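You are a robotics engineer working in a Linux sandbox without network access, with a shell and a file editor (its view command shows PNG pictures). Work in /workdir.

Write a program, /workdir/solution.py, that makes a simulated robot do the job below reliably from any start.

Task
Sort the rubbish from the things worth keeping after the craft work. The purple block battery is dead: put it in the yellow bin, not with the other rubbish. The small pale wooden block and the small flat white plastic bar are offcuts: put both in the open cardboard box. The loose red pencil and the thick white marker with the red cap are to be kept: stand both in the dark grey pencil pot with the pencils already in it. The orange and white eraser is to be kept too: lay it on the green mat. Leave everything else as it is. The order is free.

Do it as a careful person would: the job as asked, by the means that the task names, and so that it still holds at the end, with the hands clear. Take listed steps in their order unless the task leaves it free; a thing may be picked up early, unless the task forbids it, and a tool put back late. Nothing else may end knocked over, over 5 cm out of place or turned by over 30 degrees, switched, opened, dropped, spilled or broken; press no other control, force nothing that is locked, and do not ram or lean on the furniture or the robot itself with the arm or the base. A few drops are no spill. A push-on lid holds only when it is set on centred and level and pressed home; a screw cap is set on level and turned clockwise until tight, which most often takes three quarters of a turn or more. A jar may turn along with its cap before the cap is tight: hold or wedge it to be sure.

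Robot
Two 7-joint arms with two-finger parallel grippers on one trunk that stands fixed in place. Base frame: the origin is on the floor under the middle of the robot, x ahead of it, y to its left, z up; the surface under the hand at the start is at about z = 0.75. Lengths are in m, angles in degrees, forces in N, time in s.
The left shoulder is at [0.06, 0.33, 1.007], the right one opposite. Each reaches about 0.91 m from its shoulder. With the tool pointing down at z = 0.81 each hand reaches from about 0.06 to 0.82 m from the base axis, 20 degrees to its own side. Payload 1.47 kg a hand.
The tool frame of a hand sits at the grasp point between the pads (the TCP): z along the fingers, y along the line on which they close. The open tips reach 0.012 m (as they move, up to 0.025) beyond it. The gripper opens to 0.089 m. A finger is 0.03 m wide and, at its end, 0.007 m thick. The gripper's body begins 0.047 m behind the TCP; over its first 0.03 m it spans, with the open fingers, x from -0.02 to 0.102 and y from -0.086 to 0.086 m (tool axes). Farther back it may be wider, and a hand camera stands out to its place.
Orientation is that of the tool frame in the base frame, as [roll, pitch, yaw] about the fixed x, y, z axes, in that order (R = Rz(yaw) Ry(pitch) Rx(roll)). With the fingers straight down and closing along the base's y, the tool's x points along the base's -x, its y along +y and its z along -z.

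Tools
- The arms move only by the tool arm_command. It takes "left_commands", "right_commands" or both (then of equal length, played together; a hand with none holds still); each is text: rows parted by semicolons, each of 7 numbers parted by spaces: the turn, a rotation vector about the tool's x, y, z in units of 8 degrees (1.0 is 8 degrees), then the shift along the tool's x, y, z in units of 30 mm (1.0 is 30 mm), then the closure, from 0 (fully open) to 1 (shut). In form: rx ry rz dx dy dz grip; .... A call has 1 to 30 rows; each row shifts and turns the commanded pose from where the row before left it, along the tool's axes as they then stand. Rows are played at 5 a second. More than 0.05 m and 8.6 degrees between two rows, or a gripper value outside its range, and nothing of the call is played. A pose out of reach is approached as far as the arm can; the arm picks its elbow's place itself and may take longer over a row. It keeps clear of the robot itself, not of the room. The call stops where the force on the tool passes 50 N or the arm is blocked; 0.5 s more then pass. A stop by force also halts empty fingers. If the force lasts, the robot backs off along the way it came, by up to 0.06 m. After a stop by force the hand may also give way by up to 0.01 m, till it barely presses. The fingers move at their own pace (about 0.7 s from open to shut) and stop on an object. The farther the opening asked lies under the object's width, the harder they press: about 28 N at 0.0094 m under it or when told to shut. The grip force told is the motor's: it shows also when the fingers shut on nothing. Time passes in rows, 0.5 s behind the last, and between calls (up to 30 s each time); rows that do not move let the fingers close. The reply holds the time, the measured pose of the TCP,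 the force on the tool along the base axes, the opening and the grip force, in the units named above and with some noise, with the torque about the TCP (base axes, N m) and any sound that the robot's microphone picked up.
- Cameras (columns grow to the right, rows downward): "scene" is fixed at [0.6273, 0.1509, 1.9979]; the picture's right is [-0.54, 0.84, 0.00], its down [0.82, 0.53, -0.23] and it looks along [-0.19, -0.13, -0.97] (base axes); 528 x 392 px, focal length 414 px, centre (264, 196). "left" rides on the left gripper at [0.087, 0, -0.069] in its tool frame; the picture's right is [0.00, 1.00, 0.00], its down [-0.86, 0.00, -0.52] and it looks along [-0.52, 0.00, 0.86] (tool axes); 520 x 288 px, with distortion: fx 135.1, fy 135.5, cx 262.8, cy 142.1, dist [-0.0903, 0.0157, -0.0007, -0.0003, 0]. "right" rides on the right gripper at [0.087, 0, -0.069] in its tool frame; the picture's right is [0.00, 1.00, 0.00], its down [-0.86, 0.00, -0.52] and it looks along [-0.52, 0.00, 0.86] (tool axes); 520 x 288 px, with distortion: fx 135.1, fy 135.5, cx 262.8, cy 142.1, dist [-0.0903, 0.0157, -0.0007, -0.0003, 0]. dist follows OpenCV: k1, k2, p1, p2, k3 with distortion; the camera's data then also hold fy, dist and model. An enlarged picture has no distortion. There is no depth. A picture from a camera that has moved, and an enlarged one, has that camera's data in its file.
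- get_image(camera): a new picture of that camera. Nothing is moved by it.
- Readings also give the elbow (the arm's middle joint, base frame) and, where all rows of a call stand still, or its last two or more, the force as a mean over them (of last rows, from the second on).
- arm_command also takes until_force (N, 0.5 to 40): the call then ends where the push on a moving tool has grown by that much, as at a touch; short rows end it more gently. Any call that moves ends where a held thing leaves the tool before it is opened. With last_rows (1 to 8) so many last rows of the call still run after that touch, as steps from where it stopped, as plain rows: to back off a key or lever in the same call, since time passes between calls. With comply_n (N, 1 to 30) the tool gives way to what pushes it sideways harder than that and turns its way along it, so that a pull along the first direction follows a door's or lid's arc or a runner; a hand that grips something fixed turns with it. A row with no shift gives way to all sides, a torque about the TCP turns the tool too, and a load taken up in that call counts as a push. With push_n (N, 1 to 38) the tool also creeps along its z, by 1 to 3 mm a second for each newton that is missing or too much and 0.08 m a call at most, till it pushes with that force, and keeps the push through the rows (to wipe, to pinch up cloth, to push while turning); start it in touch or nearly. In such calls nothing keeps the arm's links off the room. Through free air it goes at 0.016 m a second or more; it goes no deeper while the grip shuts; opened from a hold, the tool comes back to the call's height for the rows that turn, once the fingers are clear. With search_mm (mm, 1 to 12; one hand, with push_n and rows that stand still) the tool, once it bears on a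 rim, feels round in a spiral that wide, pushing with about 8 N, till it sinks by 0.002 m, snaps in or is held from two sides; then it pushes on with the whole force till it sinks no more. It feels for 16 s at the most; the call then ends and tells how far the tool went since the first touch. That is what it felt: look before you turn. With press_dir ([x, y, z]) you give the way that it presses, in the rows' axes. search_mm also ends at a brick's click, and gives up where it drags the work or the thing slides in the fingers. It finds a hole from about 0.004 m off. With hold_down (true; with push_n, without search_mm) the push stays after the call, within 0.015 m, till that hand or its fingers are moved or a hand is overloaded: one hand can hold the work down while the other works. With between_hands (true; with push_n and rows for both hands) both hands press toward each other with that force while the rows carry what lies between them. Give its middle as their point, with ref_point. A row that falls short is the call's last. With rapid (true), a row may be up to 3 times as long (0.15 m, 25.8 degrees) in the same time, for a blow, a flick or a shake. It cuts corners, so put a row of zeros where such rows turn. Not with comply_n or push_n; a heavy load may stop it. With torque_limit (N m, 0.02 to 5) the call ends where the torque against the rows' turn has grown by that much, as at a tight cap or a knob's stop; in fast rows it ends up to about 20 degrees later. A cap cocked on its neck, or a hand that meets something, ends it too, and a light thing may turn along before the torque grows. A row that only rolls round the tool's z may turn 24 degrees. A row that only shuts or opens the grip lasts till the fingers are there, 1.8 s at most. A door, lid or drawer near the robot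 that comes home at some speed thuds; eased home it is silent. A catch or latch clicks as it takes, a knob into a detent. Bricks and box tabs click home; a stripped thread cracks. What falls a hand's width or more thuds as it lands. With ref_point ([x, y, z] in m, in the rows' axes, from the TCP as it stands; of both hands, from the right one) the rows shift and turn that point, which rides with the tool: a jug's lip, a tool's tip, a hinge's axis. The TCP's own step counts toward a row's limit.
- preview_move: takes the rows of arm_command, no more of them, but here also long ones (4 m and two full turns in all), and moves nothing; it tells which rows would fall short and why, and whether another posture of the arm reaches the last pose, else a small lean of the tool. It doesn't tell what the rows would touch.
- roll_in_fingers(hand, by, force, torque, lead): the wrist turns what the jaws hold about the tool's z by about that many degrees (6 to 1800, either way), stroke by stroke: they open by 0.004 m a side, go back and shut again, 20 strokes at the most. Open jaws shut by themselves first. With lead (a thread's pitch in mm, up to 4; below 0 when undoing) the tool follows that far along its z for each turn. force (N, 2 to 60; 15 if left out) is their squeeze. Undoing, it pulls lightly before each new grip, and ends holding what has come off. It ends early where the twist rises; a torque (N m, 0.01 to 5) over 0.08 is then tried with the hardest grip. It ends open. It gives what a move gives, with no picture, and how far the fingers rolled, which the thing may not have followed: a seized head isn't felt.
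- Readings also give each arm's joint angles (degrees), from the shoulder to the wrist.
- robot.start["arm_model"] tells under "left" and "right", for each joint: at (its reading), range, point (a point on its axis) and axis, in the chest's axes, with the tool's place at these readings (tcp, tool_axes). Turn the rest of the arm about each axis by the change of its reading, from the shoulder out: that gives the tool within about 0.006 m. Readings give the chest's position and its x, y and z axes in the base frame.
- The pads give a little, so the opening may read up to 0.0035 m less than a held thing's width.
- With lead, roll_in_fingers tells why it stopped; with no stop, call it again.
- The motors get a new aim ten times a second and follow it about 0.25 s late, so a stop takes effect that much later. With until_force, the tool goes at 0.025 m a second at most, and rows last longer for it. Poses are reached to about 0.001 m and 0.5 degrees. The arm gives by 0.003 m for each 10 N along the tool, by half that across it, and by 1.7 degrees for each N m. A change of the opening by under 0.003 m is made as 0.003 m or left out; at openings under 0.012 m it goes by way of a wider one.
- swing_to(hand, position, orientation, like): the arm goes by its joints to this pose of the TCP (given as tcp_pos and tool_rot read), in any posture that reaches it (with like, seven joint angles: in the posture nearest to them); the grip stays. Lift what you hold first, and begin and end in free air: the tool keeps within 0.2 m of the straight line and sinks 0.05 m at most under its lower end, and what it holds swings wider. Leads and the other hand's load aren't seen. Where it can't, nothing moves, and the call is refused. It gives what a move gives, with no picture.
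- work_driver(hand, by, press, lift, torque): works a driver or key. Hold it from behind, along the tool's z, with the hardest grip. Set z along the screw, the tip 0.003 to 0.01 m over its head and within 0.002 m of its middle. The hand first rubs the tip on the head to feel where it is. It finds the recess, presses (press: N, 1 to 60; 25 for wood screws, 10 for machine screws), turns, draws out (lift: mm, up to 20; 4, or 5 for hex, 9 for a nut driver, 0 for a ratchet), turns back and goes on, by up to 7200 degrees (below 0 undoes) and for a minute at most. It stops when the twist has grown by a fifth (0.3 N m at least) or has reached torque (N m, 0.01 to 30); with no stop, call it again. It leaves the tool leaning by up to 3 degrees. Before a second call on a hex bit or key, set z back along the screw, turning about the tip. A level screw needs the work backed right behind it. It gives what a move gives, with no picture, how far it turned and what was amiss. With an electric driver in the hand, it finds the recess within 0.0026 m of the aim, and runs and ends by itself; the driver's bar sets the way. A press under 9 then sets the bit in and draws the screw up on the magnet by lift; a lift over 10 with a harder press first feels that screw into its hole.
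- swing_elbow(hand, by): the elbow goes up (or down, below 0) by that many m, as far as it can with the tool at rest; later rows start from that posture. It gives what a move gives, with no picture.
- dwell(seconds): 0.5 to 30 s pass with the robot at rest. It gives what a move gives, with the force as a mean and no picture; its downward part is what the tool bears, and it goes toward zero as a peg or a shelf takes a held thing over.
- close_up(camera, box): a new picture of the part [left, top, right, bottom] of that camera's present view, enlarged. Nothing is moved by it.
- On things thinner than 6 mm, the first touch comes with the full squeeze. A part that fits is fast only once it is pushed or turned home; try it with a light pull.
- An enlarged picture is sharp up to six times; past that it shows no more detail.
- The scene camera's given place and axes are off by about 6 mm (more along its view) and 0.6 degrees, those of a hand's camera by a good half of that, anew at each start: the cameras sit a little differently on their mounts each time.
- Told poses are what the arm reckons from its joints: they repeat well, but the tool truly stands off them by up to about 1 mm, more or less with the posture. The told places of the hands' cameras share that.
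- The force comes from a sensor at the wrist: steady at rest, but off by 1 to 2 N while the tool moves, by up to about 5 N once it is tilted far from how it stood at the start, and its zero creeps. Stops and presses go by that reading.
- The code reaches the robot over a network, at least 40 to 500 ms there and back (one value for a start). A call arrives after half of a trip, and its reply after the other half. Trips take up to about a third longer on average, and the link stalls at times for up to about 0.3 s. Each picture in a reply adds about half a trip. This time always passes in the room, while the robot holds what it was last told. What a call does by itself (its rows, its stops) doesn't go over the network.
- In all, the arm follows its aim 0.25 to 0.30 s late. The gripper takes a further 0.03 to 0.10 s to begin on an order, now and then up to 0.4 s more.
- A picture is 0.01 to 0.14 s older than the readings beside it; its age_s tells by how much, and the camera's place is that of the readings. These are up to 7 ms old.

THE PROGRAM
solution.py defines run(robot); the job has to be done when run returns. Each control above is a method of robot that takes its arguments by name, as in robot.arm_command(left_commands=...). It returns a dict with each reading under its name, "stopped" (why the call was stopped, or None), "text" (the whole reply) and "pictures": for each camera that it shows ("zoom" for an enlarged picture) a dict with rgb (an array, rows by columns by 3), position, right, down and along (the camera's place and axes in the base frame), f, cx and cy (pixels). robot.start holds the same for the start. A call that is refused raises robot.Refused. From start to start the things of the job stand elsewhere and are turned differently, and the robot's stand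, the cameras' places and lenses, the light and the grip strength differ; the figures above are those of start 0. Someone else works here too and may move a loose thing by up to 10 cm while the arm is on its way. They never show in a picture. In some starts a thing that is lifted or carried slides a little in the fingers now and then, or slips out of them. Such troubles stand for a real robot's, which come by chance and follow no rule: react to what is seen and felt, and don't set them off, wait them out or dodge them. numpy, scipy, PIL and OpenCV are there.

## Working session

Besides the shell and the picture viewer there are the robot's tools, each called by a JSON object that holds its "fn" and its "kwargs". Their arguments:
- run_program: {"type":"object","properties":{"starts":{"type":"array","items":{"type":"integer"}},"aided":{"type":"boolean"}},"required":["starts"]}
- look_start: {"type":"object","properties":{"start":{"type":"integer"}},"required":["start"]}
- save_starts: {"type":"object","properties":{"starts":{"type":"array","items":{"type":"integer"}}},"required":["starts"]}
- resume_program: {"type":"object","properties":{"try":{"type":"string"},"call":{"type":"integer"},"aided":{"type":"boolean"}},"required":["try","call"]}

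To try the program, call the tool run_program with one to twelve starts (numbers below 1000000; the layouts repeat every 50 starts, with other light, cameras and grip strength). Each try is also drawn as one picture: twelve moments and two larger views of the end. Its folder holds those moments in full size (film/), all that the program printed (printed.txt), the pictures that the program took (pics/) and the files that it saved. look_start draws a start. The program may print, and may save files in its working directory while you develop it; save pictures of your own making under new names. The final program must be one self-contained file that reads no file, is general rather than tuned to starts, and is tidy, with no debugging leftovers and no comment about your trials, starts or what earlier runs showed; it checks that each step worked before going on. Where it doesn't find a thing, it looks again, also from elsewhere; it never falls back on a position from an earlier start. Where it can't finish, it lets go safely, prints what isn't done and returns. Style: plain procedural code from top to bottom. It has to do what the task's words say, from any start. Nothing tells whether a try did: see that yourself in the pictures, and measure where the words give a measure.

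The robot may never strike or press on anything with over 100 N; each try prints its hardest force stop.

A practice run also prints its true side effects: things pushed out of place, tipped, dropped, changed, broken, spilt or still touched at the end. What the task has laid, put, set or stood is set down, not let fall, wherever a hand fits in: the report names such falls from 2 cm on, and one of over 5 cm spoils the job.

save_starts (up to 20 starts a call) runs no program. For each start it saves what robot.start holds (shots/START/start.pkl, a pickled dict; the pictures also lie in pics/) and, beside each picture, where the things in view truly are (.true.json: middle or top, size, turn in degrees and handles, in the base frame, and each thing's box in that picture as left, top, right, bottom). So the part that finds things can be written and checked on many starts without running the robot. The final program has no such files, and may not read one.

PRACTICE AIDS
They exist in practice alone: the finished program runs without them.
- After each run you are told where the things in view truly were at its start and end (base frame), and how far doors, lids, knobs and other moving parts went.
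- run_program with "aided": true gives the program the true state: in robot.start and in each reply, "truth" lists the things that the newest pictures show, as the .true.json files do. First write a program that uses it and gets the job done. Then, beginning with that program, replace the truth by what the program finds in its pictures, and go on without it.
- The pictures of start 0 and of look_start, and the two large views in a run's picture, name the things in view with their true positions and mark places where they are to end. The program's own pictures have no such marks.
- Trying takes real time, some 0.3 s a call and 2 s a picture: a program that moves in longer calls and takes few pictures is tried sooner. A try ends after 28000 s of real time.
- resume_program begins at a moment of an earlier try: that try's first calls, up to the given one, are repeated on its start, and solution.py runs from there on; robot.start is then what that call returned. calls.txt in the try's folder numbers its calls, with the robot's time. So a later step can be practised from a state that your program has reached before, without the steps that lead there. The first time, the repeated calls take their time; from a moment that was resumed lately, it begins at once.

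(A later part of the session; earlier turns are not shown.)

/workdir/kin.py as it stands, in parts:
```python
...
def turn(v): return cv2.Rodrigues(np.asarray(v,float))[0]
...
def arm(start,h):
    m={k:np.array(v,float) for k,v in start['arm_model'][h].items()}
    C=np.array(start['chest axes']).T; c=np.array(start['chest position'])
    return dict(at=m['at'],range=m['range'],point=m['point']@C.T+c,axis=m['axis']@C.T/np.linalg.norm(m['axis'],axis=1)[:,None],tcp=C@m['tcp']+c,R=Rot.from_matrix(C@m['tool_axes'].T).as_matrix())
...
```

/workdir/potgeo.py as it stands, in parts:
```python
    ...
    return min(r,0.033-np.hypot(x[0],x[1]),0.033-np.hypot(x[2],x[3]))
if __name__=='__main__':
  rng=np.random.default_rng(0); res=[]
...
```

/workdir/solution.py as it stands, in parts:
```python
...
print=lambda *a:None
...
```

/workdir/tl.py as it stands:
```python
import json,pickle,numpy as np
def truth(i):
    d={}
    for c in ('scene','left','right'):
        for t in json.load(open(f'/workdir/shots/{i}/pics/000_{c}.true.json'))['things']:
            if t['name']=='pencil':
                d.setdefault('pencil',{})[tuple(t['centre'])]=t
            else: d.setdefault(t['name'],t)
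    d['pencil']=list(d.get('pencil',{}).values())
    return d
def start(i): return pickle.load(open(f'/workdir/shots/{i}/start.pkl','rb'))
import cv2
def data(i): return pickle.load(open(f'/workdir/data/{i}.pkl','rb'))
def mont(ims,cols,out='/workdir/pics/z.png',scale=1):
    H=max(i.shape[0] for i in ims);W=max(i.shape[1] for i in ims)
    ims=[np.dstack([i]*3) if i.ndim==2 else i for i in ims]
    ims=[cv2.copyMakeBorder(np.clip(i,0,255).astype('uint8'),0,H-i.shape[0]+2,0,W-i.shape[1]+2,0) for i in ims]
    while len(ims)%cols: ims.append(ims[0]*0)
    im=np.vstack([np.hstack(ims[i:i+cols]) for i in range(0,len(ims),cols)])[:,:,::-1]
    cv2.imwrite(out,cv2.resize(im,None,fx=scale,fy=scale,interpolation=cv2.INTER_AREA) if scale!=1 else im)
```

```bash
cd /workdir; for i in 4 7 9 10 14 21 27 39; do cp runs/008_start$i/data.pkl data/$i.pkl; done
cat > vis.py <<'E'
import numpy as np, cv2
from scipy.optimize import least_squares, minimize
from kin import turn
TABLE=0.75
def mount(pic, fix):
    axes=np.column_stack([pic['right'],pic['down'],pic['along']])
    return dict(pic, eye=pic['position']+axes@fix[:3], axes=axes@turn(fix[3:]))
def project(pic,P):
    d=(P-pic['eye'])@pic['axes']
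    return d[...,:2]/np.maximum(d[...,2:],1e-3)*pic['f']+[pic['cx'],pic['cy']]
def on_level(pic,uv,z):
    d=np.concatenate([(uv-[pic['cx'],pic['cy']])/pic['f'],np.ones_like(uv[...,:1])],-1)@pic['axes'].T
    return pic['eye']+d*((z-pic['eye'][2])/d[...,2:])
def sample(img,uv):
    uv=uv.astype(np.float32)
    return cv2.remap(img,uv[...,0],uv[...,1],cv2.INTER_LINEAR,borderMode=cv2.BORDER_REPLICATE)
def inside(pic,uv):
    h,w=pic['rgb'].shape[:2]
    return (uv[...,0]>1)&(uv[...,0]<w-2)&(uv[...,1]>1)&(uv[...,1]<h-2)
def grid(x0,x1,y0,y1,step,z):
    x,y=np.meshgrid(np.arange(x0,x1,step),np.arange(y0,y1,step),indexing='ij')
    return np.dstack([x,y,np.full_like(x,z)])
def flatten(pics,G,key='rgb'):
    out=np.zeros(G.shape[:2]+(3,),np.float32); seen=np.zeros(G.shape[:2],bool)
    for pic in pics:
        uv=project(pic,G); new=inside(pic,uv)&~seen
        out[new]=sample(pic[key],uv)[new]; seen|=new
    return out,seen
def blur(a,s): return cv2.GaussianBlur(a,(0,0),s)
def grain(pics,G):
    rgb,seen=flatten(pics,G)
    log=np.log(blur(rgb,1.0)+8)
    warm=(log[...,0]-log[...,2]>0.15)&(log[...,0]>log[...,1])&seen
    flat=np.abs(log-np.log(cv2.medianBlur(rgb.astype(np.uint8),31)+8.)).max(2)<0.25
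    ok=cv2.erode((warm&flat).astype(np.uint8),np.ones((5,5))).astype(np.float32)
    g=log.mean(2)
    return ((g-blur(g*ok,4)/(blur(ok,4)+1e-6))*ok).astype(np.float32),ok
def calibrate(scene,views,log=None):
    names=['scene','left','right']; x=np.zeros(19)
    G=grid(0.18,0.70,-0.36,0.36,0.001,TABLE)
    prior=np.r_[[0.008]*3,[0.01]*3,([0.004]*3+[0.006]*3)*2,0.002]
    fix=lambda pic,x: mount(pic,x[6*names.index(pic['cam']):][:6])
    for reach,scale in ((34,0.003),(4,0.0006)):
        ref=[fix(p,x) for p in scene]; base,base_ok=grain(ref,G); pairs=[]
        for view in views:
            pic=fix(view,x); g,ok=grain([pic],G); found=[]
            for i in range(reach+24,G.shape[0]-reach-24,20):
                for j in range(reach+24,G.shape[1]-reach-24,20):
                    if ok[i-24:i+25,j-24:j+25].mean()<0.85: continue
                    r=reach+24
                    s=cv2.matchTemplate(base[i-r:i+r+1,j-r:j+r+1],g[i-24:i+25,j-24:j+25],cv2.TM_CCOEFF_NORMED)
                    a,b=np.unravel_index(s.argmax(),s.shape)
                    if s[a,b]<0.45 or min(a,b)==0 or max(a,b)==2*reach: continue
                    peak=lambda v: (v[0]-v[2])/(2*(v[0]+v[2]-2*v[1])-1e-9)
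                    d=[a-reach+peak(s[a-1:a+2,b]),b-reach+peak(s[a,b-1:b+2]),0]
                    found.append([G[i,j],G[i,j]+0.001*np.array(d)])
            if found:
                found=np.array(found); pairs.append((view,project(pic,found[:,0]),project(ref[0],found[:,1])))
        def misfit(x,flat=True):
            z=TABLE+x[18]
            e=[(on_level(fix(v,x),a,z)-on_level(fix(scene[0],x),b,z))[:,:2] for v,a,b in pairs]
            return np.r_[np.concatenate(e).ravel()/scale,x/prior] if flat else e
        x=least_squares(misfit,x,loss='cauchy',x_scale=prior).x
        if log: print('  n',[len(p[1]) for p in pairs],'med',[round(1e3*np.median(np.abs(e)),2) for e in misfit(x,False)])
    return x
E
cat > t_cal.py <<'E'
from vis import *; from tl import *; import time,sys
np.set_printoptions(precision=1,suppress=True,linewidth=170)
out={}
for i in (0,1,2,3,4,7,9,10,14,21,27,39):
    D=data(i); t=time.time(); x=calibrate(D['tiles'],D['cal'],log=i in (0,2,4)); out[i]=x
    print(i,round(time.time()-t,1),x*1e3)
pickle.dump(out,open('cal.pkl','wb'))
E
python3 t_cal.py
```

```text
  n [222, 147, 172, 158, 245, 178, 194, 191] med [np.float64(0.21), np.float64(0.3), np.float64(0.32), np.float64(0.34), np.float64(0.31), np.float64(0.26), np.float64(0.28), np.float64(0.21)]
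  n [214, 158, 167, 112, 222, 163, 189, 168] med [np.float64(0.12), np.float64(0.29), np.float64(0.19), np.float64(0.17), np.float64(0.3), np.float64(0.28), np.float64(0.27), np.float64(0.2)]
0 3.7 [ -4.1  -1.   -7.  -12.6   3.5   4.    0.8   0.3   4.9   4.9   1.   -2.7   2.3  -1.   -7.9   2.7  -0.6   0.8  -1.9]
1 3.4 [ 4.6 -0.4 -5.  -6.4 -5.   0.4  0.3  0.2 -1.7  3.8  6.8 -4.3  1.4  0.   5.8 -3.8 -2.2  0.6  0.8]
  n [244, 180, 195, 184, 268, 180, 208, 200] med [np.float64(0.28), np.float64(0.36), np.float64(0.34), np.float64(0.68), np.float64(0.29), np.float64(0.36), np.float64(0.4), np.float64(0.48)]
  n [262, 190, 194, 176, 276, 175, 231, 196] med [np.float64(0.13), np.float64(0.28), np.float64(0.19), np.float64(0.63), np.float64(0.18), np.float64(0.29), np.float64(0.25), np.float64(0.5)]
2 3.5 [  0.4  12.4  10.4   1.4 -14.3  23.    1.2   3.2  -1.6  -2.1  -3.7   6.5   1.5  -2.2  -7.2  -6.7   1.1  11.2   0.2]
3 3.8 [ -4.7  -8.2   7.7  -8.2   2.   -9.4   1.8   0.3   2.3 -10.4  -3.1   1.2   1.3   1.1   5.8   1.9  -2.7   1.4   2.2]
  n [211, 175, 211, 185, 150, 154, 202, 135] med [np.float64(0.3), np.float64(0.21), np.float64(0.2), np.float64(0.26), np.float64(0.49), np.float64(0.28), np.float64(0.31), np.float64(0.54)]
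  n [165, 155, 190, 125, 103, 138, 153, 86] med [np.float64(0.15), np.float64(0.13), np.float64(0.12), np.float64(0.14), np.float64(0.28), np.float64(0.17), np.float64(0.13), np.float64(0.17)]
4 4.0 [ 4.6  7.2 -8.4  6.   8.6  2.7  3.7 -1.2  2.8  6.4 -5.3  3.5 -0.1  0.5 -0.2  0.4  2.9 -2.6  0.5]
7 3.6 [ 5.4 -0.9  3.5 -9.5 -1.7  0.2  1.7  3.1  2.2 -2.6 -4.7  6.   2.5  0.8  8.3 -5.2  4.4  0.7  0.3]
9 3.9 [  0.8  12.6  -4.4   6.4  -7.1  15.    2.2   2.5   2.5   4.3   0.   11.    1.6   0.2   2.4 -10.5   2.6   9.1   0.3]
10 3.3 [ 2.1  3.8  3.   5.   7.9  3.3  0.4  0.9  0.3  2.3 -1.1 -0.7  1.1  2.2 -0.9  7.3  1.4 -7.6  0. ]
14 2.8 [-2.4  3.7 -8.3  5.4 17.1  3.3  2.4 -1.7  2.9 -1.   2.   3.3 -1.   1.2 10.1 -2.9 -3.3  1.1  0.5]
21 2.7 [  2.7   2.3   9.5 -16.2   6.1   2.5   2.8   2.   -1.9  -7.1   5.2  -3.4   1.1   2.2   2.4  -3.2   1.7   1.4   1.7]
27 3.1 [-1.2  0.3 15.2 -6.7 -0.3 -2.9  0.7 -1.2  1.4 -2.4  6.1 -3.1 -1.3 -0.8 -5.4  3.   6.8 -8.1  0.9]
39 3.1 [ 11.5  -2.1  10.    1.1  -6.4 -13.9   3.    4.3  -1.5  -6.5   2.   -7.3   3.5   0.2   0.    9.3   3.7  -7.2   0.8]
```

```bash
cd /workdir; sed -i 's/z=TABLE+x\[18\]/z=TABLE/' vis.py; python3 t_cal.py >/dev/null; cat >> tl.py <<'E'
IDS=(0,1,2,3,4,7,9,10,14,21,27,39)
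def cdata(i):
    from vis import mount
    D=data(i); x=pickle.load(open('/workdir/cal.pkl','rb'))[i]
    for k,v in D.items():
        if k!='start': D[k]=[mount(p,x[6*['scene','left','right'].index(p['cam']):][:6]) for p in v]
    return D
E
python3 - <<'E'
from tl import *; from vis import *
DD={i:cdata(i) for i in IDS}
def avg(n,keys,z,hx,hy,res):
    acc=0;cnt=0
    for i,D in DD.items():
        t=truth(i)[n]; G=grid(-hy,hy,-hx,hx,res,z)[...,[1,0,2]]@turn([0,0,np.radians(t['yaw'])]).T+[*t['centre'][:2],0]
        for k in keys:
            if k in D:
                im,s=flatten(D[k],G); acc=acc+im; cnt=cnt+s
    im=(acc/np.maximum(cnt,1)[...,None]); im=np.ascontiguousarray(np.clip(im*1.25,0,255).astype('uint8'))
    tick=0.02 if res>0.0003 else 0.01
    for k in np.arange(-20,21)*tick:
        cv2.line(im,(int((k+hx)/res),0),(int((k+hx)/res),8 if k else 20),(0,255,255)); cv2.line(im,(0,int((k+hy)/res)),(8 if k else 20,int((k+hy)/res)),(0,255,255))
    return im
B,X='used battery bin','open cardboard box'
a=[avg(B,[B,'s '+B],0.875,.14,.14,.0006),avg(B,[B,'s '+B],0.753,.14,.14,.0006),avg(X,[X,'s '+X],0.89,.14,.14,.0006),avg(X,[X,'s '+X],0.754,.14,.14,.0006)]
mont(a,4,'pics/a.png')
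b=[avg(n,[n],z,.08,.025,.00025) for n,z in (('block battery',.797),('eraser',.762),('beech block',.759),('acrylic bar',.758),('marker pen',.759),('blunt pencil',.7535))]
b+=[avg(n,['tiles'],z,.08,.025,.00025) for n,z in (('block battery',.797),('marker pen',.759),('blunt pencil',.7535))]
mont(b,3,'pics/b.png')
A,B=cv2.imread('pics/a.png'),cv2.imread('pics/b.png'); mont([A[:,:,::-1],B[:,:,::-1]],1)
E
```

```text
(no output)
```

View /workdir/pics/z.png

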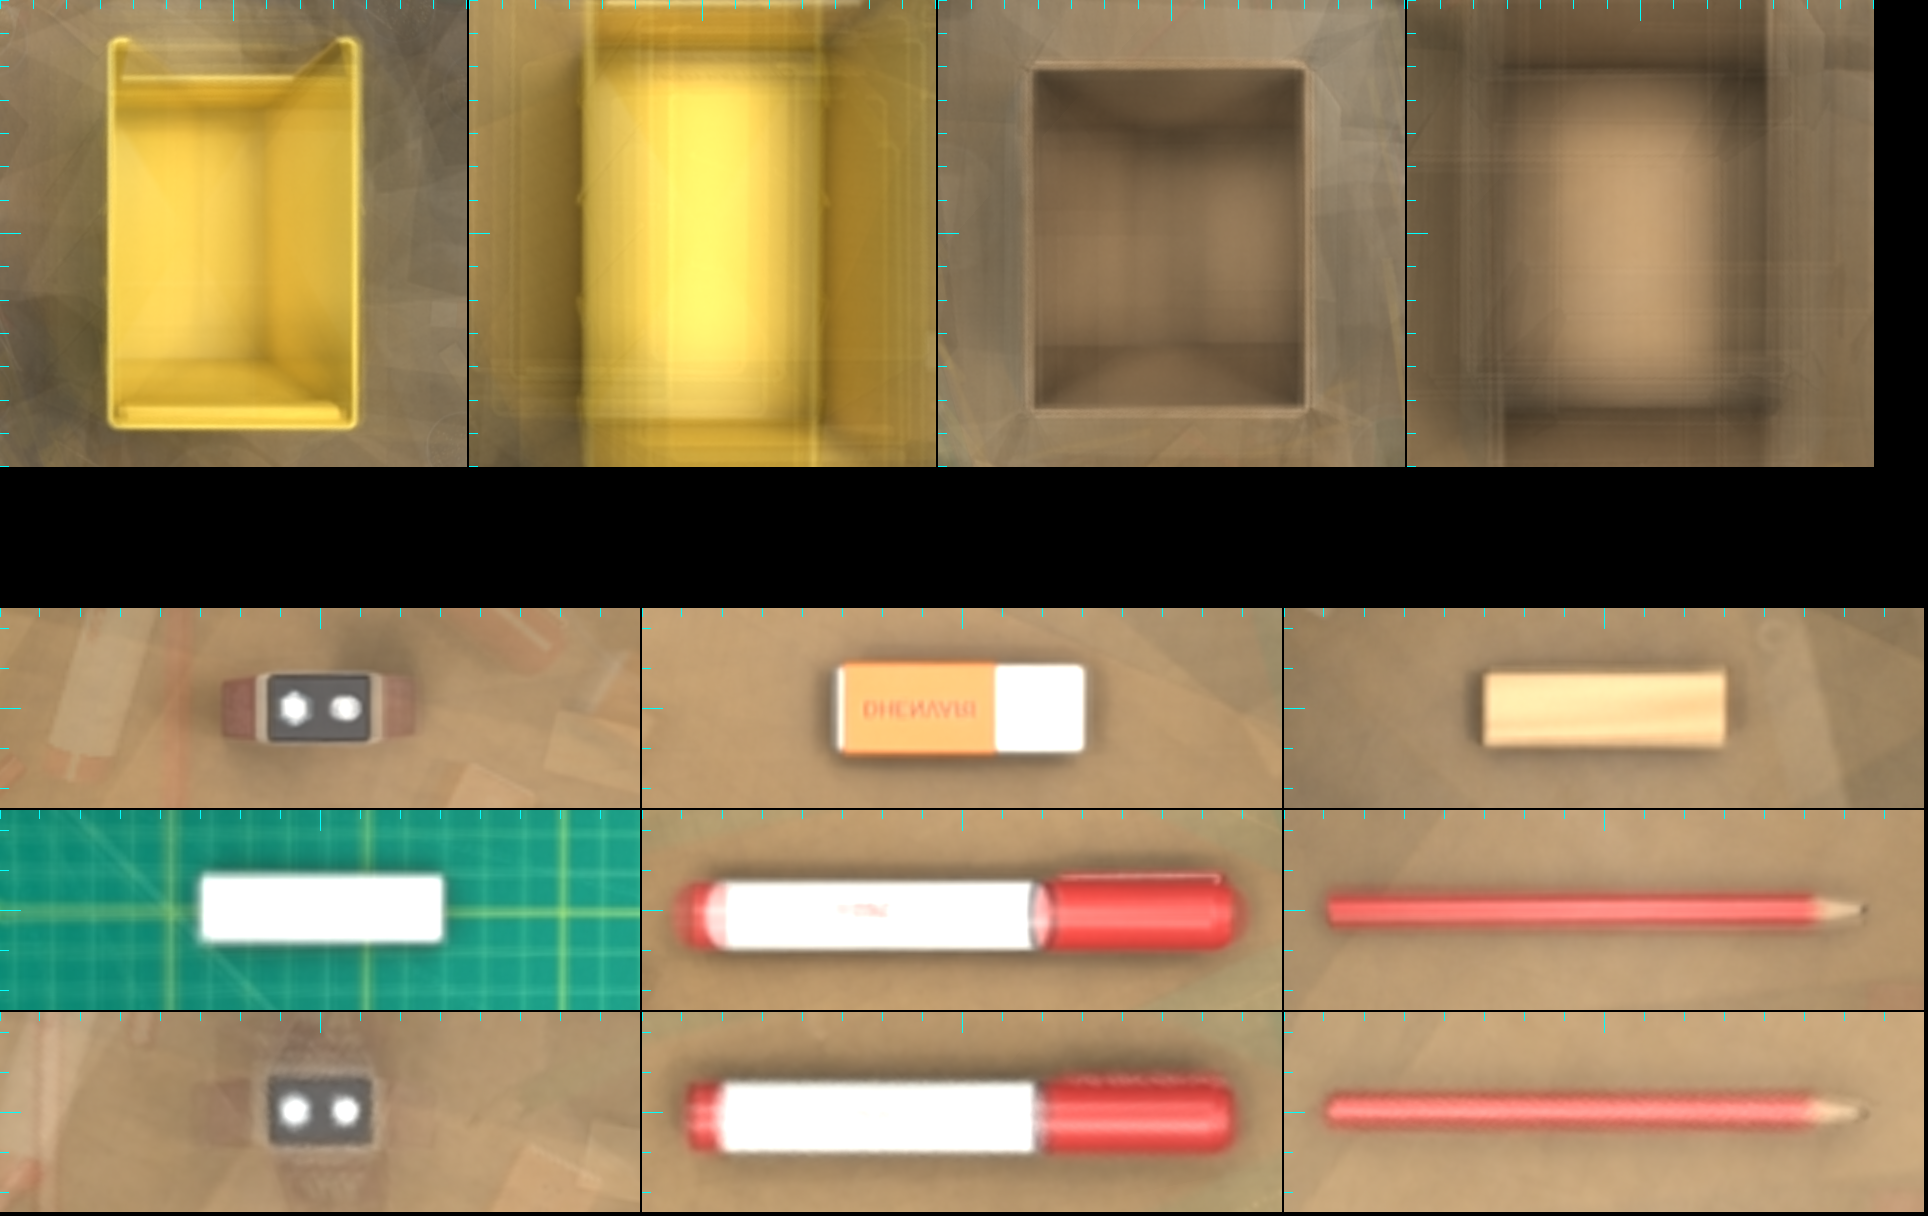

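```bash
cd /workdir; python3 - <<'E'
from tl import *; from vis import *
np.set_printoptions(precision=2,suppress=True,linewidth=170)
P={'wood':('eraser',.75,(-.03,.03,.025,.035)),'orange':('eraser',.762,(-.027,.005,-.009,.009)),'ewhite':('eraser',.762,(.012,.028,-.008,.008)),'block':('beech block',.759,(-.027,.027,-.007,.007)),
'bar':('acrylic bar',.758,(-.027,.027,-.006,.006)),'mat':('acrylic bar',.753,(-.03,.03,.02,.04)),'mwhite':('marker pen',.759,(-.055,.012,-.006,.006)),'mred':('marker pen',.759,(.027,.062,-.006,.006)),
'pencil':('blunt pencil',.7535,(-.065,.048,-.0025,.0025)),'cone':('blunt pencil',.7535,(.054,.059,-.0015,.0015)),'btop':('block battery',.797,(-.011,.011,.005,.007)),'bdot':('block battery',.797,(.005,.008,-.0015,.0015)),'bin':('used battery bin',.875,(-.06,.06,-.08,.08)),'box':('open cardboard box',.89,(-.06,.06,-.08,.08)),'pot':('pencil pot',.845,(-.02,.02,-.02,.02))}
R={}
for i in IDS:
    D=cdata(i)
    def wood(p):
        c=np.log(p['rgb'].reshape(-1,3)[::7]+8.); u=c[:,0]-c[:,1];v=c[:,2]-c[:,1]
        m=(u>0.03)&(u<0.45)&(v<-0.08)&(v>-0.6); return np.median(np.c_[c.mean(1),u,v][m],0),m.mean()
    print(i,*[np.median([wood(p)[0] for p in (D['tiles']+D['cal']) if p['cam']==c],0) for c in ('scene','left','right')])
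    for k,(n,z,(a,b,c,d)) in P.items():
        t=truth(i)[n]; G=grid(a,b,c,d,.0005,z)@turn([0,0,np.radians(t['yaw'])]).T+[*t['centre'][:2],0]
        for p in D['tiles']+D['cal']+D.get(n,[]):
            uv=project(p,G)
            if not inside(p,uv).all(): continue
            w0=np.median([wood(q)[0] for q in (D['tiles']+D['cal']) if q['cam']==p['cam']],0)
            m=np.log(np.median(sample(p['rgb'],uv).reshape(-1,3),0)+8.)
            G2=grid(-.05,.05,-.05,.05,.002,.75)+[*t['centre'][:2],0]; bg=np.median(np.log(sample(p['rgb'],project(p,G2))+8.).mean(2))
            R.setdefault((k,p['cam']=='scene'),[]).append([m.mean()-wood(p)[0][0],m.mean()-bg,m[0]-m[1]-w0[1],m[2]-m[1]-w0[2]])
    if i==10: pass
for k in sorted(R):
    a=np.array(R[k]); print(k,len(a),*[np.percentile(a[:,j],[5,50,95]) for j in range(4)])
E
```

```text
0 [ 4.58  0.18 -0.25] [ 4.74  0.18 -0.26] [ 4.77  0.18 -0.25]
1 [ 4.86  0.18 -0.29] [ 4.78  0.24 -0.34] [ 4.74  0.21 -0.32]
2 [ 4.88  0.2  -0.33] [ 4.82  0.23 -0.35] [ 4.88  0.28 -0.39]
3 [ 4.84  0.15 -0.3 ] [ 4.88  0.16 -0.3 ] [ 5.16  0.13 -0.3 ]
4 [ 4.93  0.22 -0.29] [ 4.78  0.19 -0.32] [ 4.76  0.2  -0.31]
7 [ 4.92  0.16 -0.27] [ 4.91  0.17 -0.29] [ 4.9   0.21 -0.3 ]
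9 [ 5.    0.11 -0.28] [ 4.78  0.18 -0.32] [ 4.7   0.19 -0.31]
10 [ 4.84  0.2  -0.24] [ 4.71  0.19 -0.27] [ 4.75  0.16 -0.25]
14 [ 4.9   0.18 -0.32] [ 4.66  0.21 -0.35] [ 4.8   0.19 -0.33]
21 [ 4.67  0.19 -0.37] [ 4.75  0.16 -0.34] [ 4.83  0.2  -0.36]
27 [ 4.64  0.19 -0.37] [ 4.7   0.14 -0.33] [ 4.76  0.19 -0.35]
39 [ 4.76  0.18 -0.31] [ 4.7   0.2  -0.33] [ 4.81  0.19 -0.34]
('bar', False) 31 [0.68 0.83 0.91] [1.01 1.17 1.29] [-0.25 -0.2  -0.16] [0.25 0.32 0.37]
('bar', True) 20 [0.54 0.7  0.8 ] [0.86 1.02 1.13] [-0.2  -0.18 -0.11] [0.2  0.29 0.37]
('bdot', False) 91 [0.06 0.56 0.77] [0.14 0.52 0.74] [-0.24 -0.19 -0.16] [0.26 0.31 0.35]
('bdot', True) 32 [0.53 0.69 0.88] [0.46 0.65 0.79] [-0.22 -0.19 -0.16] [0.21 0.29 0.34]
('bin', False) 12 [-0.27  0.08  0.31] [-0.88 -0.46 -0.16] [-0.01  0.04  0.1 ] [-0.86 -0.68 -0.53]
('bin', True) 5 [-0.04  0.29  0.41] [-0.07 -0.01  0.2 ] [-0.01  0.    0.01] [-0.74 -0.61 -0.56]
('block', False) 83 [0.3  0.46 0.57] [0.34 0.44 0.5 ] [-0.12  0.    0.03] [-0.06  0.    0.07]
('block', True) 25 [0.34 0.46 0.56] [0.37 0.45 0.5 ] [-0.07  0.    0.04] [-0.06 -0.    0.02]
('box', False) 12 [-0.51 -0.42 -0.3 ] [-0.69 -0.63 -0.43] [-0.02  0.    0.03] [0.01 0.03 0.06]
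('box', True) 5 [-0.5  -0.46 -0.05] [-0.67 -0.51 -0.12] [-0.    0.03  0.04] [-0.03  0.01  0.03]
('btop', False) 91 [-0.68 -0.37 -0.03] [-0.6  -0.36 -0.18] [-0.18 -0.15 -0.05] [0.14 0.28 0.32]
('btop', True) 31 [-0.5  -0.34 -0.04] [-0.47 -0.35 -0.24] [-0.18 -0.14 -0.08] [0.16 0.26 0.32]
('cone', False) 80 [-0.09  0.3   0.48] [-0.09  0.27  0.45] [-0.05  0.03  0.26] [0.06 0.11 0.14]
('cone', True) 28 [0.05 0.29 0.46] [0.01 0.23 0.41] [-0.03 -0.    0.05] [0.06 0.09 0.14]
('ewhite', False) 85 [0.49 0.72 0.83] [0.46 0.68 0.83] [-0.23 -0.17 -0.13] [0.25 0.28 0.3 ]
('ewhite', True) 28 [0.56 0.68 0.87] [0.48 0.65 0.76] [-0.18 -0.17 -0.11] [0.2  0.28 0.29]
('mat', False) 17 [-0.47 -0.33 -0.23] [-0.05 -0.03 -0.01] [-1.91 -1.65 -1.54] [0.08 0.15 0.18]
('mat', True) 19 [-0.46 -0.34 -0.25] [-0.04 -0.02 -0.  ] [-1.64 -1.55 -1.4 ] [0.05 0.13 0.16]
('mred', False) 100 [-0.26 -0.11  0.09] [-0.29 -0.11  0.09] [0.51 0.76 0.83] [0.22 0.25 0.29]
('mred', True) 33 [-0.31 -0.13  0.11] [-0.39 -0.11 -0.04] [0.45 0.77 0.81] [0.19 0.24 0.28]
('mwhite', False) 103 [0.58 0.72 0.83] [0.56 0.72 0.81] [-0.23 -0.18 -0.16] [0.27 0.3  0.33]
('mwhite', True) 35 [0.57 0.71 0.92] [0.5 0.7 0.8] [-0.21 -0.18 -0.11] [0.22 0.28 0.33]
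('orange', False) 85 [0.05 0.24 0.51] [0.14 0.22 0.35] [0.01 0.26 0.39] [-0.56 -0.26  0.09]
('orange', True) 27 [0.14 0.3  0.52] [0.17 0.27 0.34] [0.   0.23 0.3 ] [-0.31 -0.17  0.06]
('pencil', False) 77 [-0.44 -0.02  0.36] [-0.45 -0.07  0.2 ] [0.18 0.6  0.84] [0.13 0.22 0.27]
('pencil', True) 25 [-0.2   0.19  0.43] [-0.27  0.15  0.32] [0.12 0.37 0.77] [0.15 0.23 0.26]
('pot', False) 75 [-1.49 -1.23 -0.96] [-0.97 -0.77 -0.32] [-0.36 -0.14  0.3 ] [-0.42  0.12  0.35]
('pot', True) 34 [-1.33 -1.15 -0.91] [-0.84 -0.73 -0.6 ] [-0.27 -0.15  0.19] [-0.38 -0.11  0.13]
('wood', False) 92 [-0.14  0.01  0.23] [-0.07  0.    0.08] [-0.05  0.01  0.04] [-0.09 -0.01  0.11]
('wood', True) 20 [-0.06  0.03  0.22] [-0.03 -0.    0.04] [-0.03  0.    0.02] [-0.03  0.02  0.06]
```

```bash
cd /workdir; cat > det.py <<'E'
from vis import *
def ramp(a,lo,hi): return np.clip((a-lo)/(hi-lo),0,1).astype(np.float32)
def chroma(rgb):
    c=np.log(rgb.astype(np.float32)+8)
    return c.mean(2),c[...,0]-c[...,1],c[...,2]-c[...,1]
def wood_cast(pics):
    _,u,v=chroma(np.vstack([p['rgb'].reshape(-1,1,3)[::7] for p in pics]))
    m=(u>0.03)&(u<0.45)&(v<-0.08)&(v>-0.6)
    return np.median(u[m]),np.median(v[m])
def top_view(pics,x0,x1,y0,y1,step=0.001):
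    eye=pics[0]['eye']; rgb,seen=flatten(pics,grid(x0,x1,y0,y1,step,TABLE))
    view=dict(rgb=rgb,seen=seen,eye=eye,axes=np.array([[0,1.,0],[1,0,0],[0,0,-1]]),f=(eye[2]-TABLE)/step,cx=(eye[1]-y0)/step,cy=(eye[0]-x0)/step,step=step,cast=pics[0]['cast'])
    l,u,v=chroma(blur(rgb,0.6)); u-=view['cast'][0]; v-=view['cast'][1]
    green=ramp(u,-0.45,-0.8)*ramp(v,0.5,0.35)
    ground=seen&((green>0.5)|((np.abs(u)<0.12)&(np.abs(v)<0.2)))
    level=l+0.3*green
    k=max(1,round(0.004/step)); small=level[::k,::k]; w=ground[::k,::k].astype(np.float32)
    fill=(blur(small*w,6)+1e-3*np.median(level[ground] if ground.any() else level))/(blur(w,6)+1e-3)
    light=cv2.medianBlur(np.clip(np.where(w>0,small,fill)*40,0,255).astype(np.uint8),19).astype(np.float32)/40
    fine=l-blur(l,0.004/step)
    l=l-cv2.resize(blur(light,1.5),l.shape[::-1])
    grey=ramp(v,0.08,0.18)*ramp(u,0.03,-0.06)*ramp(u,-0.5,-0.35)
    woody=ramp(np.abs(u),0.22,0.13)*ramp(np.abs(v),0.22,0.12)
    maps=dict(green=green,
        white=ramp(l,0.25,0.5)*grey,
        red=ramp(u,0.06,0.3)*ramp(v,0.0,0.1)*ramp(l,-0.9,-0.6),
        orange=ramp(u,-0.12,-0.03)*ramp(v,0.22,0.12)*ramp(l+u-np.minimum(v,0),0.12,0.32)*ramp(u-0.25*np.minimum(v,0),0.75,0.6),
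        pale=ramp(l,0.12,0.32)*woody,
        slate=ramp(l,0.05,-0.15)*grey,
        metal=ramp(l,-0.15,0.3)*grey,
        purple=ramp(l,0.0,-0.25)*ramp(u,-0.05,0.08)*ramp(v,0.15,0.28),
        dark=ramp(l,-0.35,-0.7),
        yellow=ramp(v,-0.25,-0.45)*ramp(np.abs(u),0.25,0.15),
        brown=woody,
        bare=np.maximum(woody*ramp(l,0.33,0.25)*ramp(l,-0.7,-0.5),green),
        ridge=ramp(fine,-0.03,0.09),groove=ramp(fine,0.03,-0.07))
    return dict(view,**{k:m*seen for k,m in maps.items()},l=l,u=u,v=v)
def patch(x0,x1,y0,y1,z,n=24):
    k=np.arange(n)
    a,b=(k+0.5)/n,((k*0.618034)%1*(n-1)+0.5)/n
    if x1-x0<y1-y0: a,b=b,a
    return np.column_stack([x0+a*(x1-x0),y0+b*(y1-y0),np.full(n,z)])
def ring(r,z,n=48):
    a=np.arange(n)*2*np.pi/n
    return np.column_stack([r*np.cos(a),r*np.sin(a),np.full(n,z)])
def face(colour,x0,x1,width,z,ends=(0,1),rim=0.004):
    h=width/2
    edges=[patch(x0,x1,h,h+rim,z),patch(x0,x1,-h-rim,-h,z)]+[patch(a,a+rim,-h,h,z) for a in np.array([x0-rim,x1])[list(ends)]]
    return [(colour,patch(x0,x1,-h,h,z,48),1)]+[(colour,e,-0.8) for e in edges]
def lip(x0,x1,y0,y1,z,inward):
    return [('ridge',patch(x0,x1,y0,y1,z),0.9),('groove',patch(x0,x1,y0,y1,z)+[*inward,0],0.7)]
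MODELS={
 'bar':[((0.06,0.016,0.005),face('white',-0.03,0.03,0.016,0.007))],
 'block':[((0.06,0.018,0.009),face('pale',-0.03,0.03,0.018,0.009))],
 'eraser':[((0.062,0.022,0.012),face('white',0.0085,0.031,0.022,0.012)+face('orange',-0.0295,0.0085,0.023,0.012,ends=(0,)))],
 'marker':[((0.135,0.018,0.018),face('white',-0.06,0.018,0.017,0.01)+face('red',0.021,0.068,0.018,0.01,ends=(1,),rim=0.006))],
 'pencil':[((0.138,0.008,0.007),face('red',-0.069,0.0525,0.008,0.004))],
 'battery':[((0.026,0.018,0.049),[('metal',ring(0.0018,0.048,6)+[s*0.0064,0,0],1) for s in (1,-1)]+[('slate',np.vstack([patch(-0.012,0.012,s*0.0062-0.0015,s*0.0062+0.0015,0.046,12) for s in (1,-1)]+[patch(x-0.001,x+0.001,-0.005,0.005,0.046,5) for x in (-0.0115,0,0.0115)]),1),('bare',ring(0.045,0,16),0.7)])],
 'box':[((0.208,0.247,0.14),[('brown',patch(-0.07,0.07,-0.09,0.09,0.14,8),1)]+lip(-0.085,-0.081,-0.1,0.1,0.14,(0.0045,0))+lip(0.081,0.085,-0.1,0.1,0.14,(-0.0045,0))+lip(-0.08,0.08,0.1015,0.1055,0.14,(0,-0.0045))+lip(-0.08,0.08,-0.1055,-0.1015,0.14,(0,0.0045)))],
 'bin':[((0.15,0.235,0.125),[('yellow',patch(-0.07,0.07,-0.08,0.11,0.125,16),1),('yellow',patch(-0.07,0.07,-0.1,0.11,0.003,16),1)]+[(c,patch(*e,0.125),0.9) for e in ((-0.075,-0.071,-0.117,0.117),(0.071,0.075,-0.117,0.117),(-0.07,0.07,0.1135,0.1175)) for c in ('ridge','yellow')])],
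 'pot':[((0.072,0.072,0.095),[('dark',np.vstack([ring(r,0.095,16) for r in (0.012,0.022,0.028)]),1),('ridge',ring(0.035,0.095),0.9),('groove',ring(0.031,0.095),0.9),('bare',ring(0.075,0,24),0.9)])],
}
def rate(view,terms,poses,floor=0.0):
    total=np.ones(len(poses),np.float32); poses=poses.astype(np.float32)
    for colour,points,weight in terms:
        alive=np.flatnonzero(total>floor)
        gain=(view['f']/(view['eye'][2]-TABLE-points[:,2])).astype(np.float32); px,py=points.T[:2].astype(np.float32)
        for part in np.array_split(alive,len(alive)//20000+1):
            if not len(part): continue
            x,y,a=poses[part].T[...,None]; c,s=np.cos(np.radians(a)),np.sin(np.radians(a))
            col=(y-np.float32(view['eye'][1])+s*px+c*py)*gain+np.float32(view['cx']); row=(x-np.float32(view['eye'][0])+c*px-s*py)*gain+np.float32(view['cy'])
            m=cv2.remap(view[colour],col,row,cv2.INTER_LINEAR).mean(1)
            total[part]*=1-weight*(1-m) if weight>0 else 1+weight*m
    return total
def locate(view,name,area,best_n=1):
    found=[]
    for size,terms in MODELS[name]:
        big=size[1]>0.1
        step=0.004 if big else 0.002; astep=360 if name=='pot' else 3 if size[0]>0.1 else 8
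        G=grid(*area,step,TABLE+size[2]).reshape(-1,3)
        colour,points,_=terms[0]
        if not big:
            near=cv2.dilate((view[colour]>0.35).astype(np.uint8),np.ones((1+2*int(np.abs(points[:,:2].mean(0)).max()/view['step']+1),)*2))
            uv=project(view,G); ok=inside(view,uv); G=G[ok]; uv=uv[ok].astype(int); G=G[near[uv[:,1],uv[:,0]]>0]
        angles=np.arange(0,180 if name in ('box','bar','block') else 360,astep)
        poses=np.column_stack([np.repeat(G[:,:2],len(angles),0),np.tile(angles,len(G))])
        if not len(poses): continue
        s=rate(view,terms,poses,0.015 if big else 0.04)
        cube=np.stack(np.meshgrid(*[np.linspace(-1,1,5)]*3),-1).reshape(-1,3)*[step,step,astep%360]
        for _ in range(6):
            p=poses[s.argmax()]
            s[(np.hypot(*(poses[:,:2]-p[:2]).T)<0.012)&(np.abs((poses[:,2]-p[2]+180)%360-180)<20)]=0
            for scale in (1,1,0.5,0.25,0.12):
                t=rate(view,terms,p+scale*cube); p=p+scale*cube[t.argmax()]
            found.append((float(t.max()),p,size))
    found.sort(key=lambda f:-f[0])
    return found
E
cat > t_det.py <<'E'
from det import *; from tl import *; import time,sys
N={'bar':'acrylic bar','block':'beech block','eraser':'eraser','marker':'marker pen','pencil':'blunt pencil','battery':'block battery','box':'open cardboard box','bin':'used battery bin','pot':'pencil pot'}
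def load(i):
    D=cdata(i); casts={c:wood_cast([p for p in D['tiles']+D['cal'] if p['cam']==c]) for c in ('scene','left','right')}
    for k,v in D.items():
        if k!='start':
            for p in v: p['cast']=casts[p['cam']]
    return D
def rep(n,f,t):
    per={'bar':180,'block':180,'box':180,'battery':180,'pot':1e-9}.get(n,360)
    if not f: return 'none'.ljust(34)
    s,p,_=f[0]; e=(p[:2]-t['centre'][:2])*1e3; other=max([0]+[g[0] for g in f if np.hypot(*(g[1][:2]-t['centre'][:2]))>0.03])
    return '%.2f/%.2f %5.1f %5.1f %6.1f%s'%(s,other,*e,(p[2]-t['yaw']+per/2)%per-per/2,' !!' if np.hypot(*e)>6 else '   ')
if __name__=='__main__':
  names=sys.argv[1:] or N; out={n:[] for n in names}; tm={n:0 for n in names}
  for i in IDS:
    D=load(i); T=truth(i)
    V=top_view(D['tiles']+D['s used battery bin']+D['s open cardboard box']+D['whole'],0.1,0.95,-0.85,0.9)
    for n in names:
        t0=time.time(); t=T[N[n]]
        area={'box':(0.25,0.6,0.1,0.72),'bin':(0.25,0.6,-0.72,-0.1)}.get(n,(0.18,0.8,-0.48,0.45))
        s='%2d '%i+rep(n,locate(V,n,area),t); tm[n]+=time.time()-t0
        if N[n] in D or n=='pot':
            x,y=t['centre'][:2]; r=0.4 if n in('box','bin') else 0.2
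            W=top_view(D.get(N[n],D['pot'])[:1],x-r,x+r,y-r,y+r,0.001 if r>.3 else 0.0007)
            s+=' | '+rep(n,locate(W,n,(x-.11,x+.11,y-.11,y+.11)),t)
        out[n].append(s)
  for n in names: print(n,round(tm[n]/12,1),'s'); print('\n'.join(out[n]))
E
python3 t_det.py
```

```text
bar 0.3 s
 0 0.64/0.40   2.9   4.1   -1.5    | 0.49/0.00   0.2   1.9   -1.5   
 1 0.77/0.36  -1.5   0.1   -0.5    | 0.78/0.00  -0.9   0.1   -0.5   
 2 0.76/0.33   2.9  -1.0   -1.0    | 0.77/0.00   0.9   1.6   -1.5   
 3 0.82/0.36  -0.5  -3.1   -1.0    | 0.92/0.00   0.6  -1.9   -0.5   
 4 0.81/0.36   0.4   0.4   -0.5   
 7 0.84/0.32  -0.1  -1.4   -0.5   
 9 0.83/0.38   1.5  -3.1   -1.0   
10 0.73/0.36  -1.6   1.0    0.0    | 0.66/0.00  -1.1  -0.4   -1.5   
14 0.71/0.34   0.1   0.9   -1.0    | 0.87/0.00  -0.2  -0.1   -0.5   
21 0.75/0.36  -1.4  -1.0   -1.5    | 0.76/0.00  -0.9  -0.4   -0.5   
27 0.72/0.36  -3.5   0.1   -0.5    | 0.87/0.00  -2.0  -0.1    0.0   
39 0.76/0.34  -3.6   2.5    0.0    | 0.66/0.00  -1.0   0.4   -0.5   
block 0.2 s
 0 0.89/0.33  -1.0   0.4    0.5    | 0.78/0.00   0.9   1.6   -0.5   
 1 0.89/0.32   0.9  -0.5   -0.5    | 0.94/0.00  -0.6  -0.2   -0.5   
 2 0.87/0.31  -1.5   0.8   -1.0   
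 3 0.89/0.45   1.0  -2.6   -0.5    | 0.94/0.00   0.9  -2.0   -0.5   
 4 0.91/0.48  -0.2   0.5    0.0   
 7 0.93/0.43  -0.4  -0.5    0.0   
 9 0.86/0.31  -0.7  -0.5   -1.0    | 0.93/0.00   0.4   0.3   -1.0   
10 0.90/0.38  -1.2  -1.2    0.5    | 0.92/0.00  -0.9  -0.5    0.0   
14 0.89/0.44   0.1   0.3   -1.0    | 0.96/0.00   0.4  -0.1   -1.0   
21 0.91/0.35   0.0  -0.2    0.0    | 0.95/0.00  -0.9  -0.5   -0.5   
27 0.91/0.37   0.3  -1.1    0.0    | 0.96/0.00  -1.7   0.0    0.0   
39 0.78/0.30   0.4  -1.2    1.0    | 0.91/0.00  -0.6  -0.2    0.5   
eraser 2.1 s
 0 0.64/0.06   0.1   1.6   -1.0    | 0.73/0.01   0.6   0.6   -1.0   
 1 0.62/0.06  -0.6  -0.1    1.0    | 0.79/0.00  -0.5   0.1    0.5   
 2 0.66/0.06   0.1   2.4   -0.5    | 0.86/0.00   0.4   0.8    0.0   
 3 0.74/0.06   0.1  -0.1    0.5    | 0.69/0.00   0.1  -0.6    0.5   
 4 0.67/0.06   0.4   1.4    0.0    | 0.88/0.00   0.3   0.5   -0.0   
 7 0.79/0.06   0.8  -0.2   -0.5    | 0.36/0.06   0.6  -0.4   -0.5   
 9 0.38/0.12  -1.2  -0.7   -0.5    | 0.81/0.00  -0.9  -0.4    0.0   
10 0.54/0.06   1.3  -0.7    0.0    | 0.84/0.02   0.3  -1.0    0.5   
14 0.56/0.07   0.4   0.8    0.0    | 0.77/0.15   0.2   0.6   -0.5   
21 0.61/0.05   0.4   0.9    0.0    | 0.81/0.19  -0.5   0.9    0.0   
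27 0.70/0.05  -0.5  -1.1    0.0    | 0.74/0.00  -0.5   0.0    0.0   
39 0.42/0.06  -0.9  -0.3   -0.5    | 0.84/0.00   0.5   0.1    0.5   
marker 6.8 s
 0 0.37/0.11  -0.1  -0.9   -0.8    | 0.37/0.10   0.3  -1.4   -1.1   
 1 0.48/0.12  -1.7   0.0   -0.5    | 0.51/0.10  -2.0  -1.0    0.2   
 2 0.51/0.10  -1.5   1.1   -1.2    | 0.47/0.09  -2.1   1.9   -1.2   
 3 0.57/0.12   0.6   0.8   -0.2    | 0.54/0.12   2.9  -2.5   -0.4   
 4 0.51/0.12   1.1   0.1   -0.4    | 0.48/0.11   1.4  -1.6   -0.4   
 7 0.51/0.12  -1.5  -0.6   -0.6    | 0.51/0.11   1.0  -1.5   -0.6   
 9 0.43/0.12  -2.4  -1.1   -1.7    | 0.38/0.10  -2.6  -1.3   -1.9   
10 0.41/0.09  -1.7  -0.2   -1.2    | 0.48/0.11  -2.1  -1.0   -0.3   
14 0.50/0.10  -1.6   1.6   -0.6    | 0.45/0.10  -0.9  -1.0   -0.6   
21 0.56/0.12  -0.1  -0.5   -0.8    | 0.47/0.11  -1.9  -1.4   -1.6   
27 0.56/0.12   1.3   0.5   -0.1    | 0.46/0.10  -2.0   1.5   -0.3   
39 0.40/0.11  -2.2  -1.0   -0.5    | 0.41/0.11  -2.2  -1.7   -0.5   
pencil 1.1 s
 0 0.48/0.42   0.4   2.6   -0.2    | 0.41/0.34  15.5  -6.7  179.2 !!
 1 0.46/0.44  10.8 -13.4  179.6 !! | 0.57/0.30  10.6 -12.7  179.8 !!
 2 0.61/0.46  13.3 -11.1  179.0 !! | 0.55/0.31  11.1 -12.2  178.4 !!
 3 0.47/0.47 398.1 402.8   76.7 !! | 0.59/0.35  -0.2  -2.9   -0.2   
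 4 0.57/0.37 -14.6  10.8  179.3 !! | 0.57/0.33 -14.5  10.5  178.9 !!
 7 0.63/0.47  -0.5   0.8    0.2   
 9 0.63/0.42   0.9  -0.7   -1.2    | 0.59/0.00 -12.1  -9.7  178.6 !!
10 0.62/0.43 -18.9   5.9 -180.0 !! | 0.58/0.30 -17.0   5.4 -179.8 !!
14 0.47/0.47 162.3 178.9  -59.2 !! | 0.45/0.40  17.1  -2.2  179.1 !!
21 0.63/0.34  -9.7 -14.4  178.9 !! | 0.65/0.33 -10.2 -13.4  178.7 !!
27 0.63/0.42  -1.1  -0.4    0.8    | 0.68/0.34  -1.2   0.3    0.8   
39 0.65/0.00   1.5 -19.1 -179.9 !! | 0.54/0.31  -1.0   0.3   -0.1   
battery 0.9 s
 0 1.00/0.56   0.5   0.6   -3.0    | 0.98/0.00  -0.0   0.5   -2.5   
 1 0.81/0.53   0.3  -0.7   -0.5    | 0.88/0.00   0.4   0.3    1.5   
 2 0.97/0.52  -1.0   0.1   -1.5    | 1.00/0.00  -0.1   1.1    2.5   
 3 0.96/0.51   2.3  -1.7    0.5    | 1.00/0.00   0.4  -0.4    1.0   
 4 0.94/0.55   0.8   0.5   -0.5    | 0.98/0.00  -0.4   0.5   -5.0   
 7 0.95/0.61  -0.2   0.5   -0.5    | 0.96/0.00   0.1  -0.2    1.5   
 9 0.63/0.58  -1.4   0.8    1.0    | 0.68/0.00   0.1   0.4    2.0   
10 0.98/0.57  -0.7  -0.6    1.0    | 1.00/0.00  -0.5  -1.0    3.0   
14 0.94/0.50   0.9   0.0   -2.0    | 0.99/0.00   0.5   0.5    2.5   
21 1.00/0.63   0.4  -0.5   -4.0    | 0.99/0.00   0.0   0.6    3.0   
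27 1.00/0.66   0.3  -0.2   -0.5    | 0.94/0.00  -0.6  -0.2   -1.0   
39 0.88/0.00   0.6   1.1   -1.0    | 1.00/0.00  -0.4   0.1    1.5   
box 1.9 s
 0 0.05/0.00   1.0   9.2   -0.1 !! | 0.00/0.00  19.5  -5.3   21.2 !!
 1 0.16/0.02   0.2  -0.5    0.4    | 0.00/0.00   7.2 -60.8   36.4 !!
 2 0.16/0.00   5.5   0.0   -0.6    | 0.10/0.00   2.2  -1.5   -0.9   
 3 0.11/0.02   4.0  -9.0   -0.4 !! | 0.11/0.03   3.5  -5.5   -0.4 !!
 4 0.18/0.03  -2.5   4.7   -0.6    | 0.19/0.00  -2.8   3.0    0.2   
 7 0.23/0.03   2.8   1.0    0.4    | 0.18/0.04   3.5   1.5    0.2   
 9 0.14/0.02   2.3   1.8   -1.3    | 0.00/0.00  51.0 -13.7  -85.5 !!
10 0.19/0.02  -7.2   4.5    0.2 !! | 0.03/0.01  -4.3   2.3    0.2   
14 0.22/0.02   2.0  -0.8    0.1    | 0.12/0.02   2.7  -2.5    0.1   
21 0.16/0.04   3.5  -4.2    0.1    | 0.10/0.00   2.7  -2.7   -0.1   
27 0.15/0.02  -4.0   1.0    0.6    | 0.14/0.00  -3.7   2.7    0.6   
39 0.08/0.00  -5.3  -1.8    0.4    | 0.10/0.02   0.3  -1.5    0.8   
bin 1.9 s
 0 0.42/0.17  -0.5  -3.0   -0.1    | 0.14/0.12  -7.0   5.5   -0.4 !!
 1 0.45/0.00   1.2   0.8    0.0    | 0.13/0.11  -5.5   8.8    0.8 !!
 2 0.33/0.00  -4.7  12.0    0.1 !! | 0.05/0.04   0.2  10.3   -0.5 !!
 3 0.10/0.00  24.5  16.5   -1.3 !! | 0.00/0.00 -54.5 -29.5   98.6 !!
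 4 0.12/0.07  -1.2  -1.2    0.9    | 0.00/0.00   3.0  40.3 -167.3 !!
 7 0.34/0.15  -1.0   2.0   -0.4    | 0.15/0.10 -10.2  -3.5   -0.4 !!
 9 0.40/0.00  -4.0  -0.2   -0.2    | 0.08/0.07  -2.7  10.2   -0.4 !!
10 0.36/0.14   1.3  -3.7    1.0    | 0.05/0.04   1.8  22.0 -179.2 !!
14 0.10/0.08   1.8   5.7    0.0 !! | 0.07/0.05   2.0  10.5    0.2 !!
21 0.33/0.15  -0.3   2.0    0.4    | 0.22/0.08   9.7  -0.2    0.2 !!
27 0.61/0.19   4.0   8.0    0.5 !! | 0.04/0.03   4.3   8.5   -0.1 !!
39 0.40/0.14   7.3  -3.7    0.9 !! | 0.17/0.09   8.0  -5.5    0.8 !!
pot 0.1 s
 0 0.35/0.26  -0.9   4.1   -0.0    | 0.28/0.00   1.8  -1.1   -0.0   
 1 0.45/0.21  -1.9  -1.0   -0.0    | 0.41/0.00   0.1  -1.0   -0.0   
 2 0.45/0.18   1.0  -0.9   -0.0    | 0.37/0.00   0.0  -2.5   -0.0   
 3 0.51/0.23   0.0  -0.9   -0.0    | 0.48/0.00  -0.4  -2.7   -0.0   
 4 0.45/0.25   0.3   1.4   -0.0    | 0.40/0.00   0.3  -2.6   -0.0   
 7 0.42/0.19  -0.6  -1.4   -0.0    | 0.39/0.00  -0.5  -3.6   -0.0   
 9 0.38/0.17   0.1  -1.7   -0.0    | 0.43/0.00   0.1  -2.5   -0.0   
10 0.42/0.22  -1.1   0.4   -0.0    | 0.36/0.00   0.0  -1.6   -0.0   
14 0.40/0.23  -0.1   0.3   -0.0    | 0.38/0.00  -1.0   0.9   -0.0   
21 0.36/0.00  -0.6   0.3   -0.0    | 0.39/0.00  -0.7  -1.9   -0.0   
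27 0.41/0.00  -1.9   0.0   -0.0    | 0.43/0.00  -1.0  -1.8   -0.0   
39 0.37/0.22  -0.9   0.5   -0.0    | 0.40/0.00  -1.4   1.5   -0.0   
```

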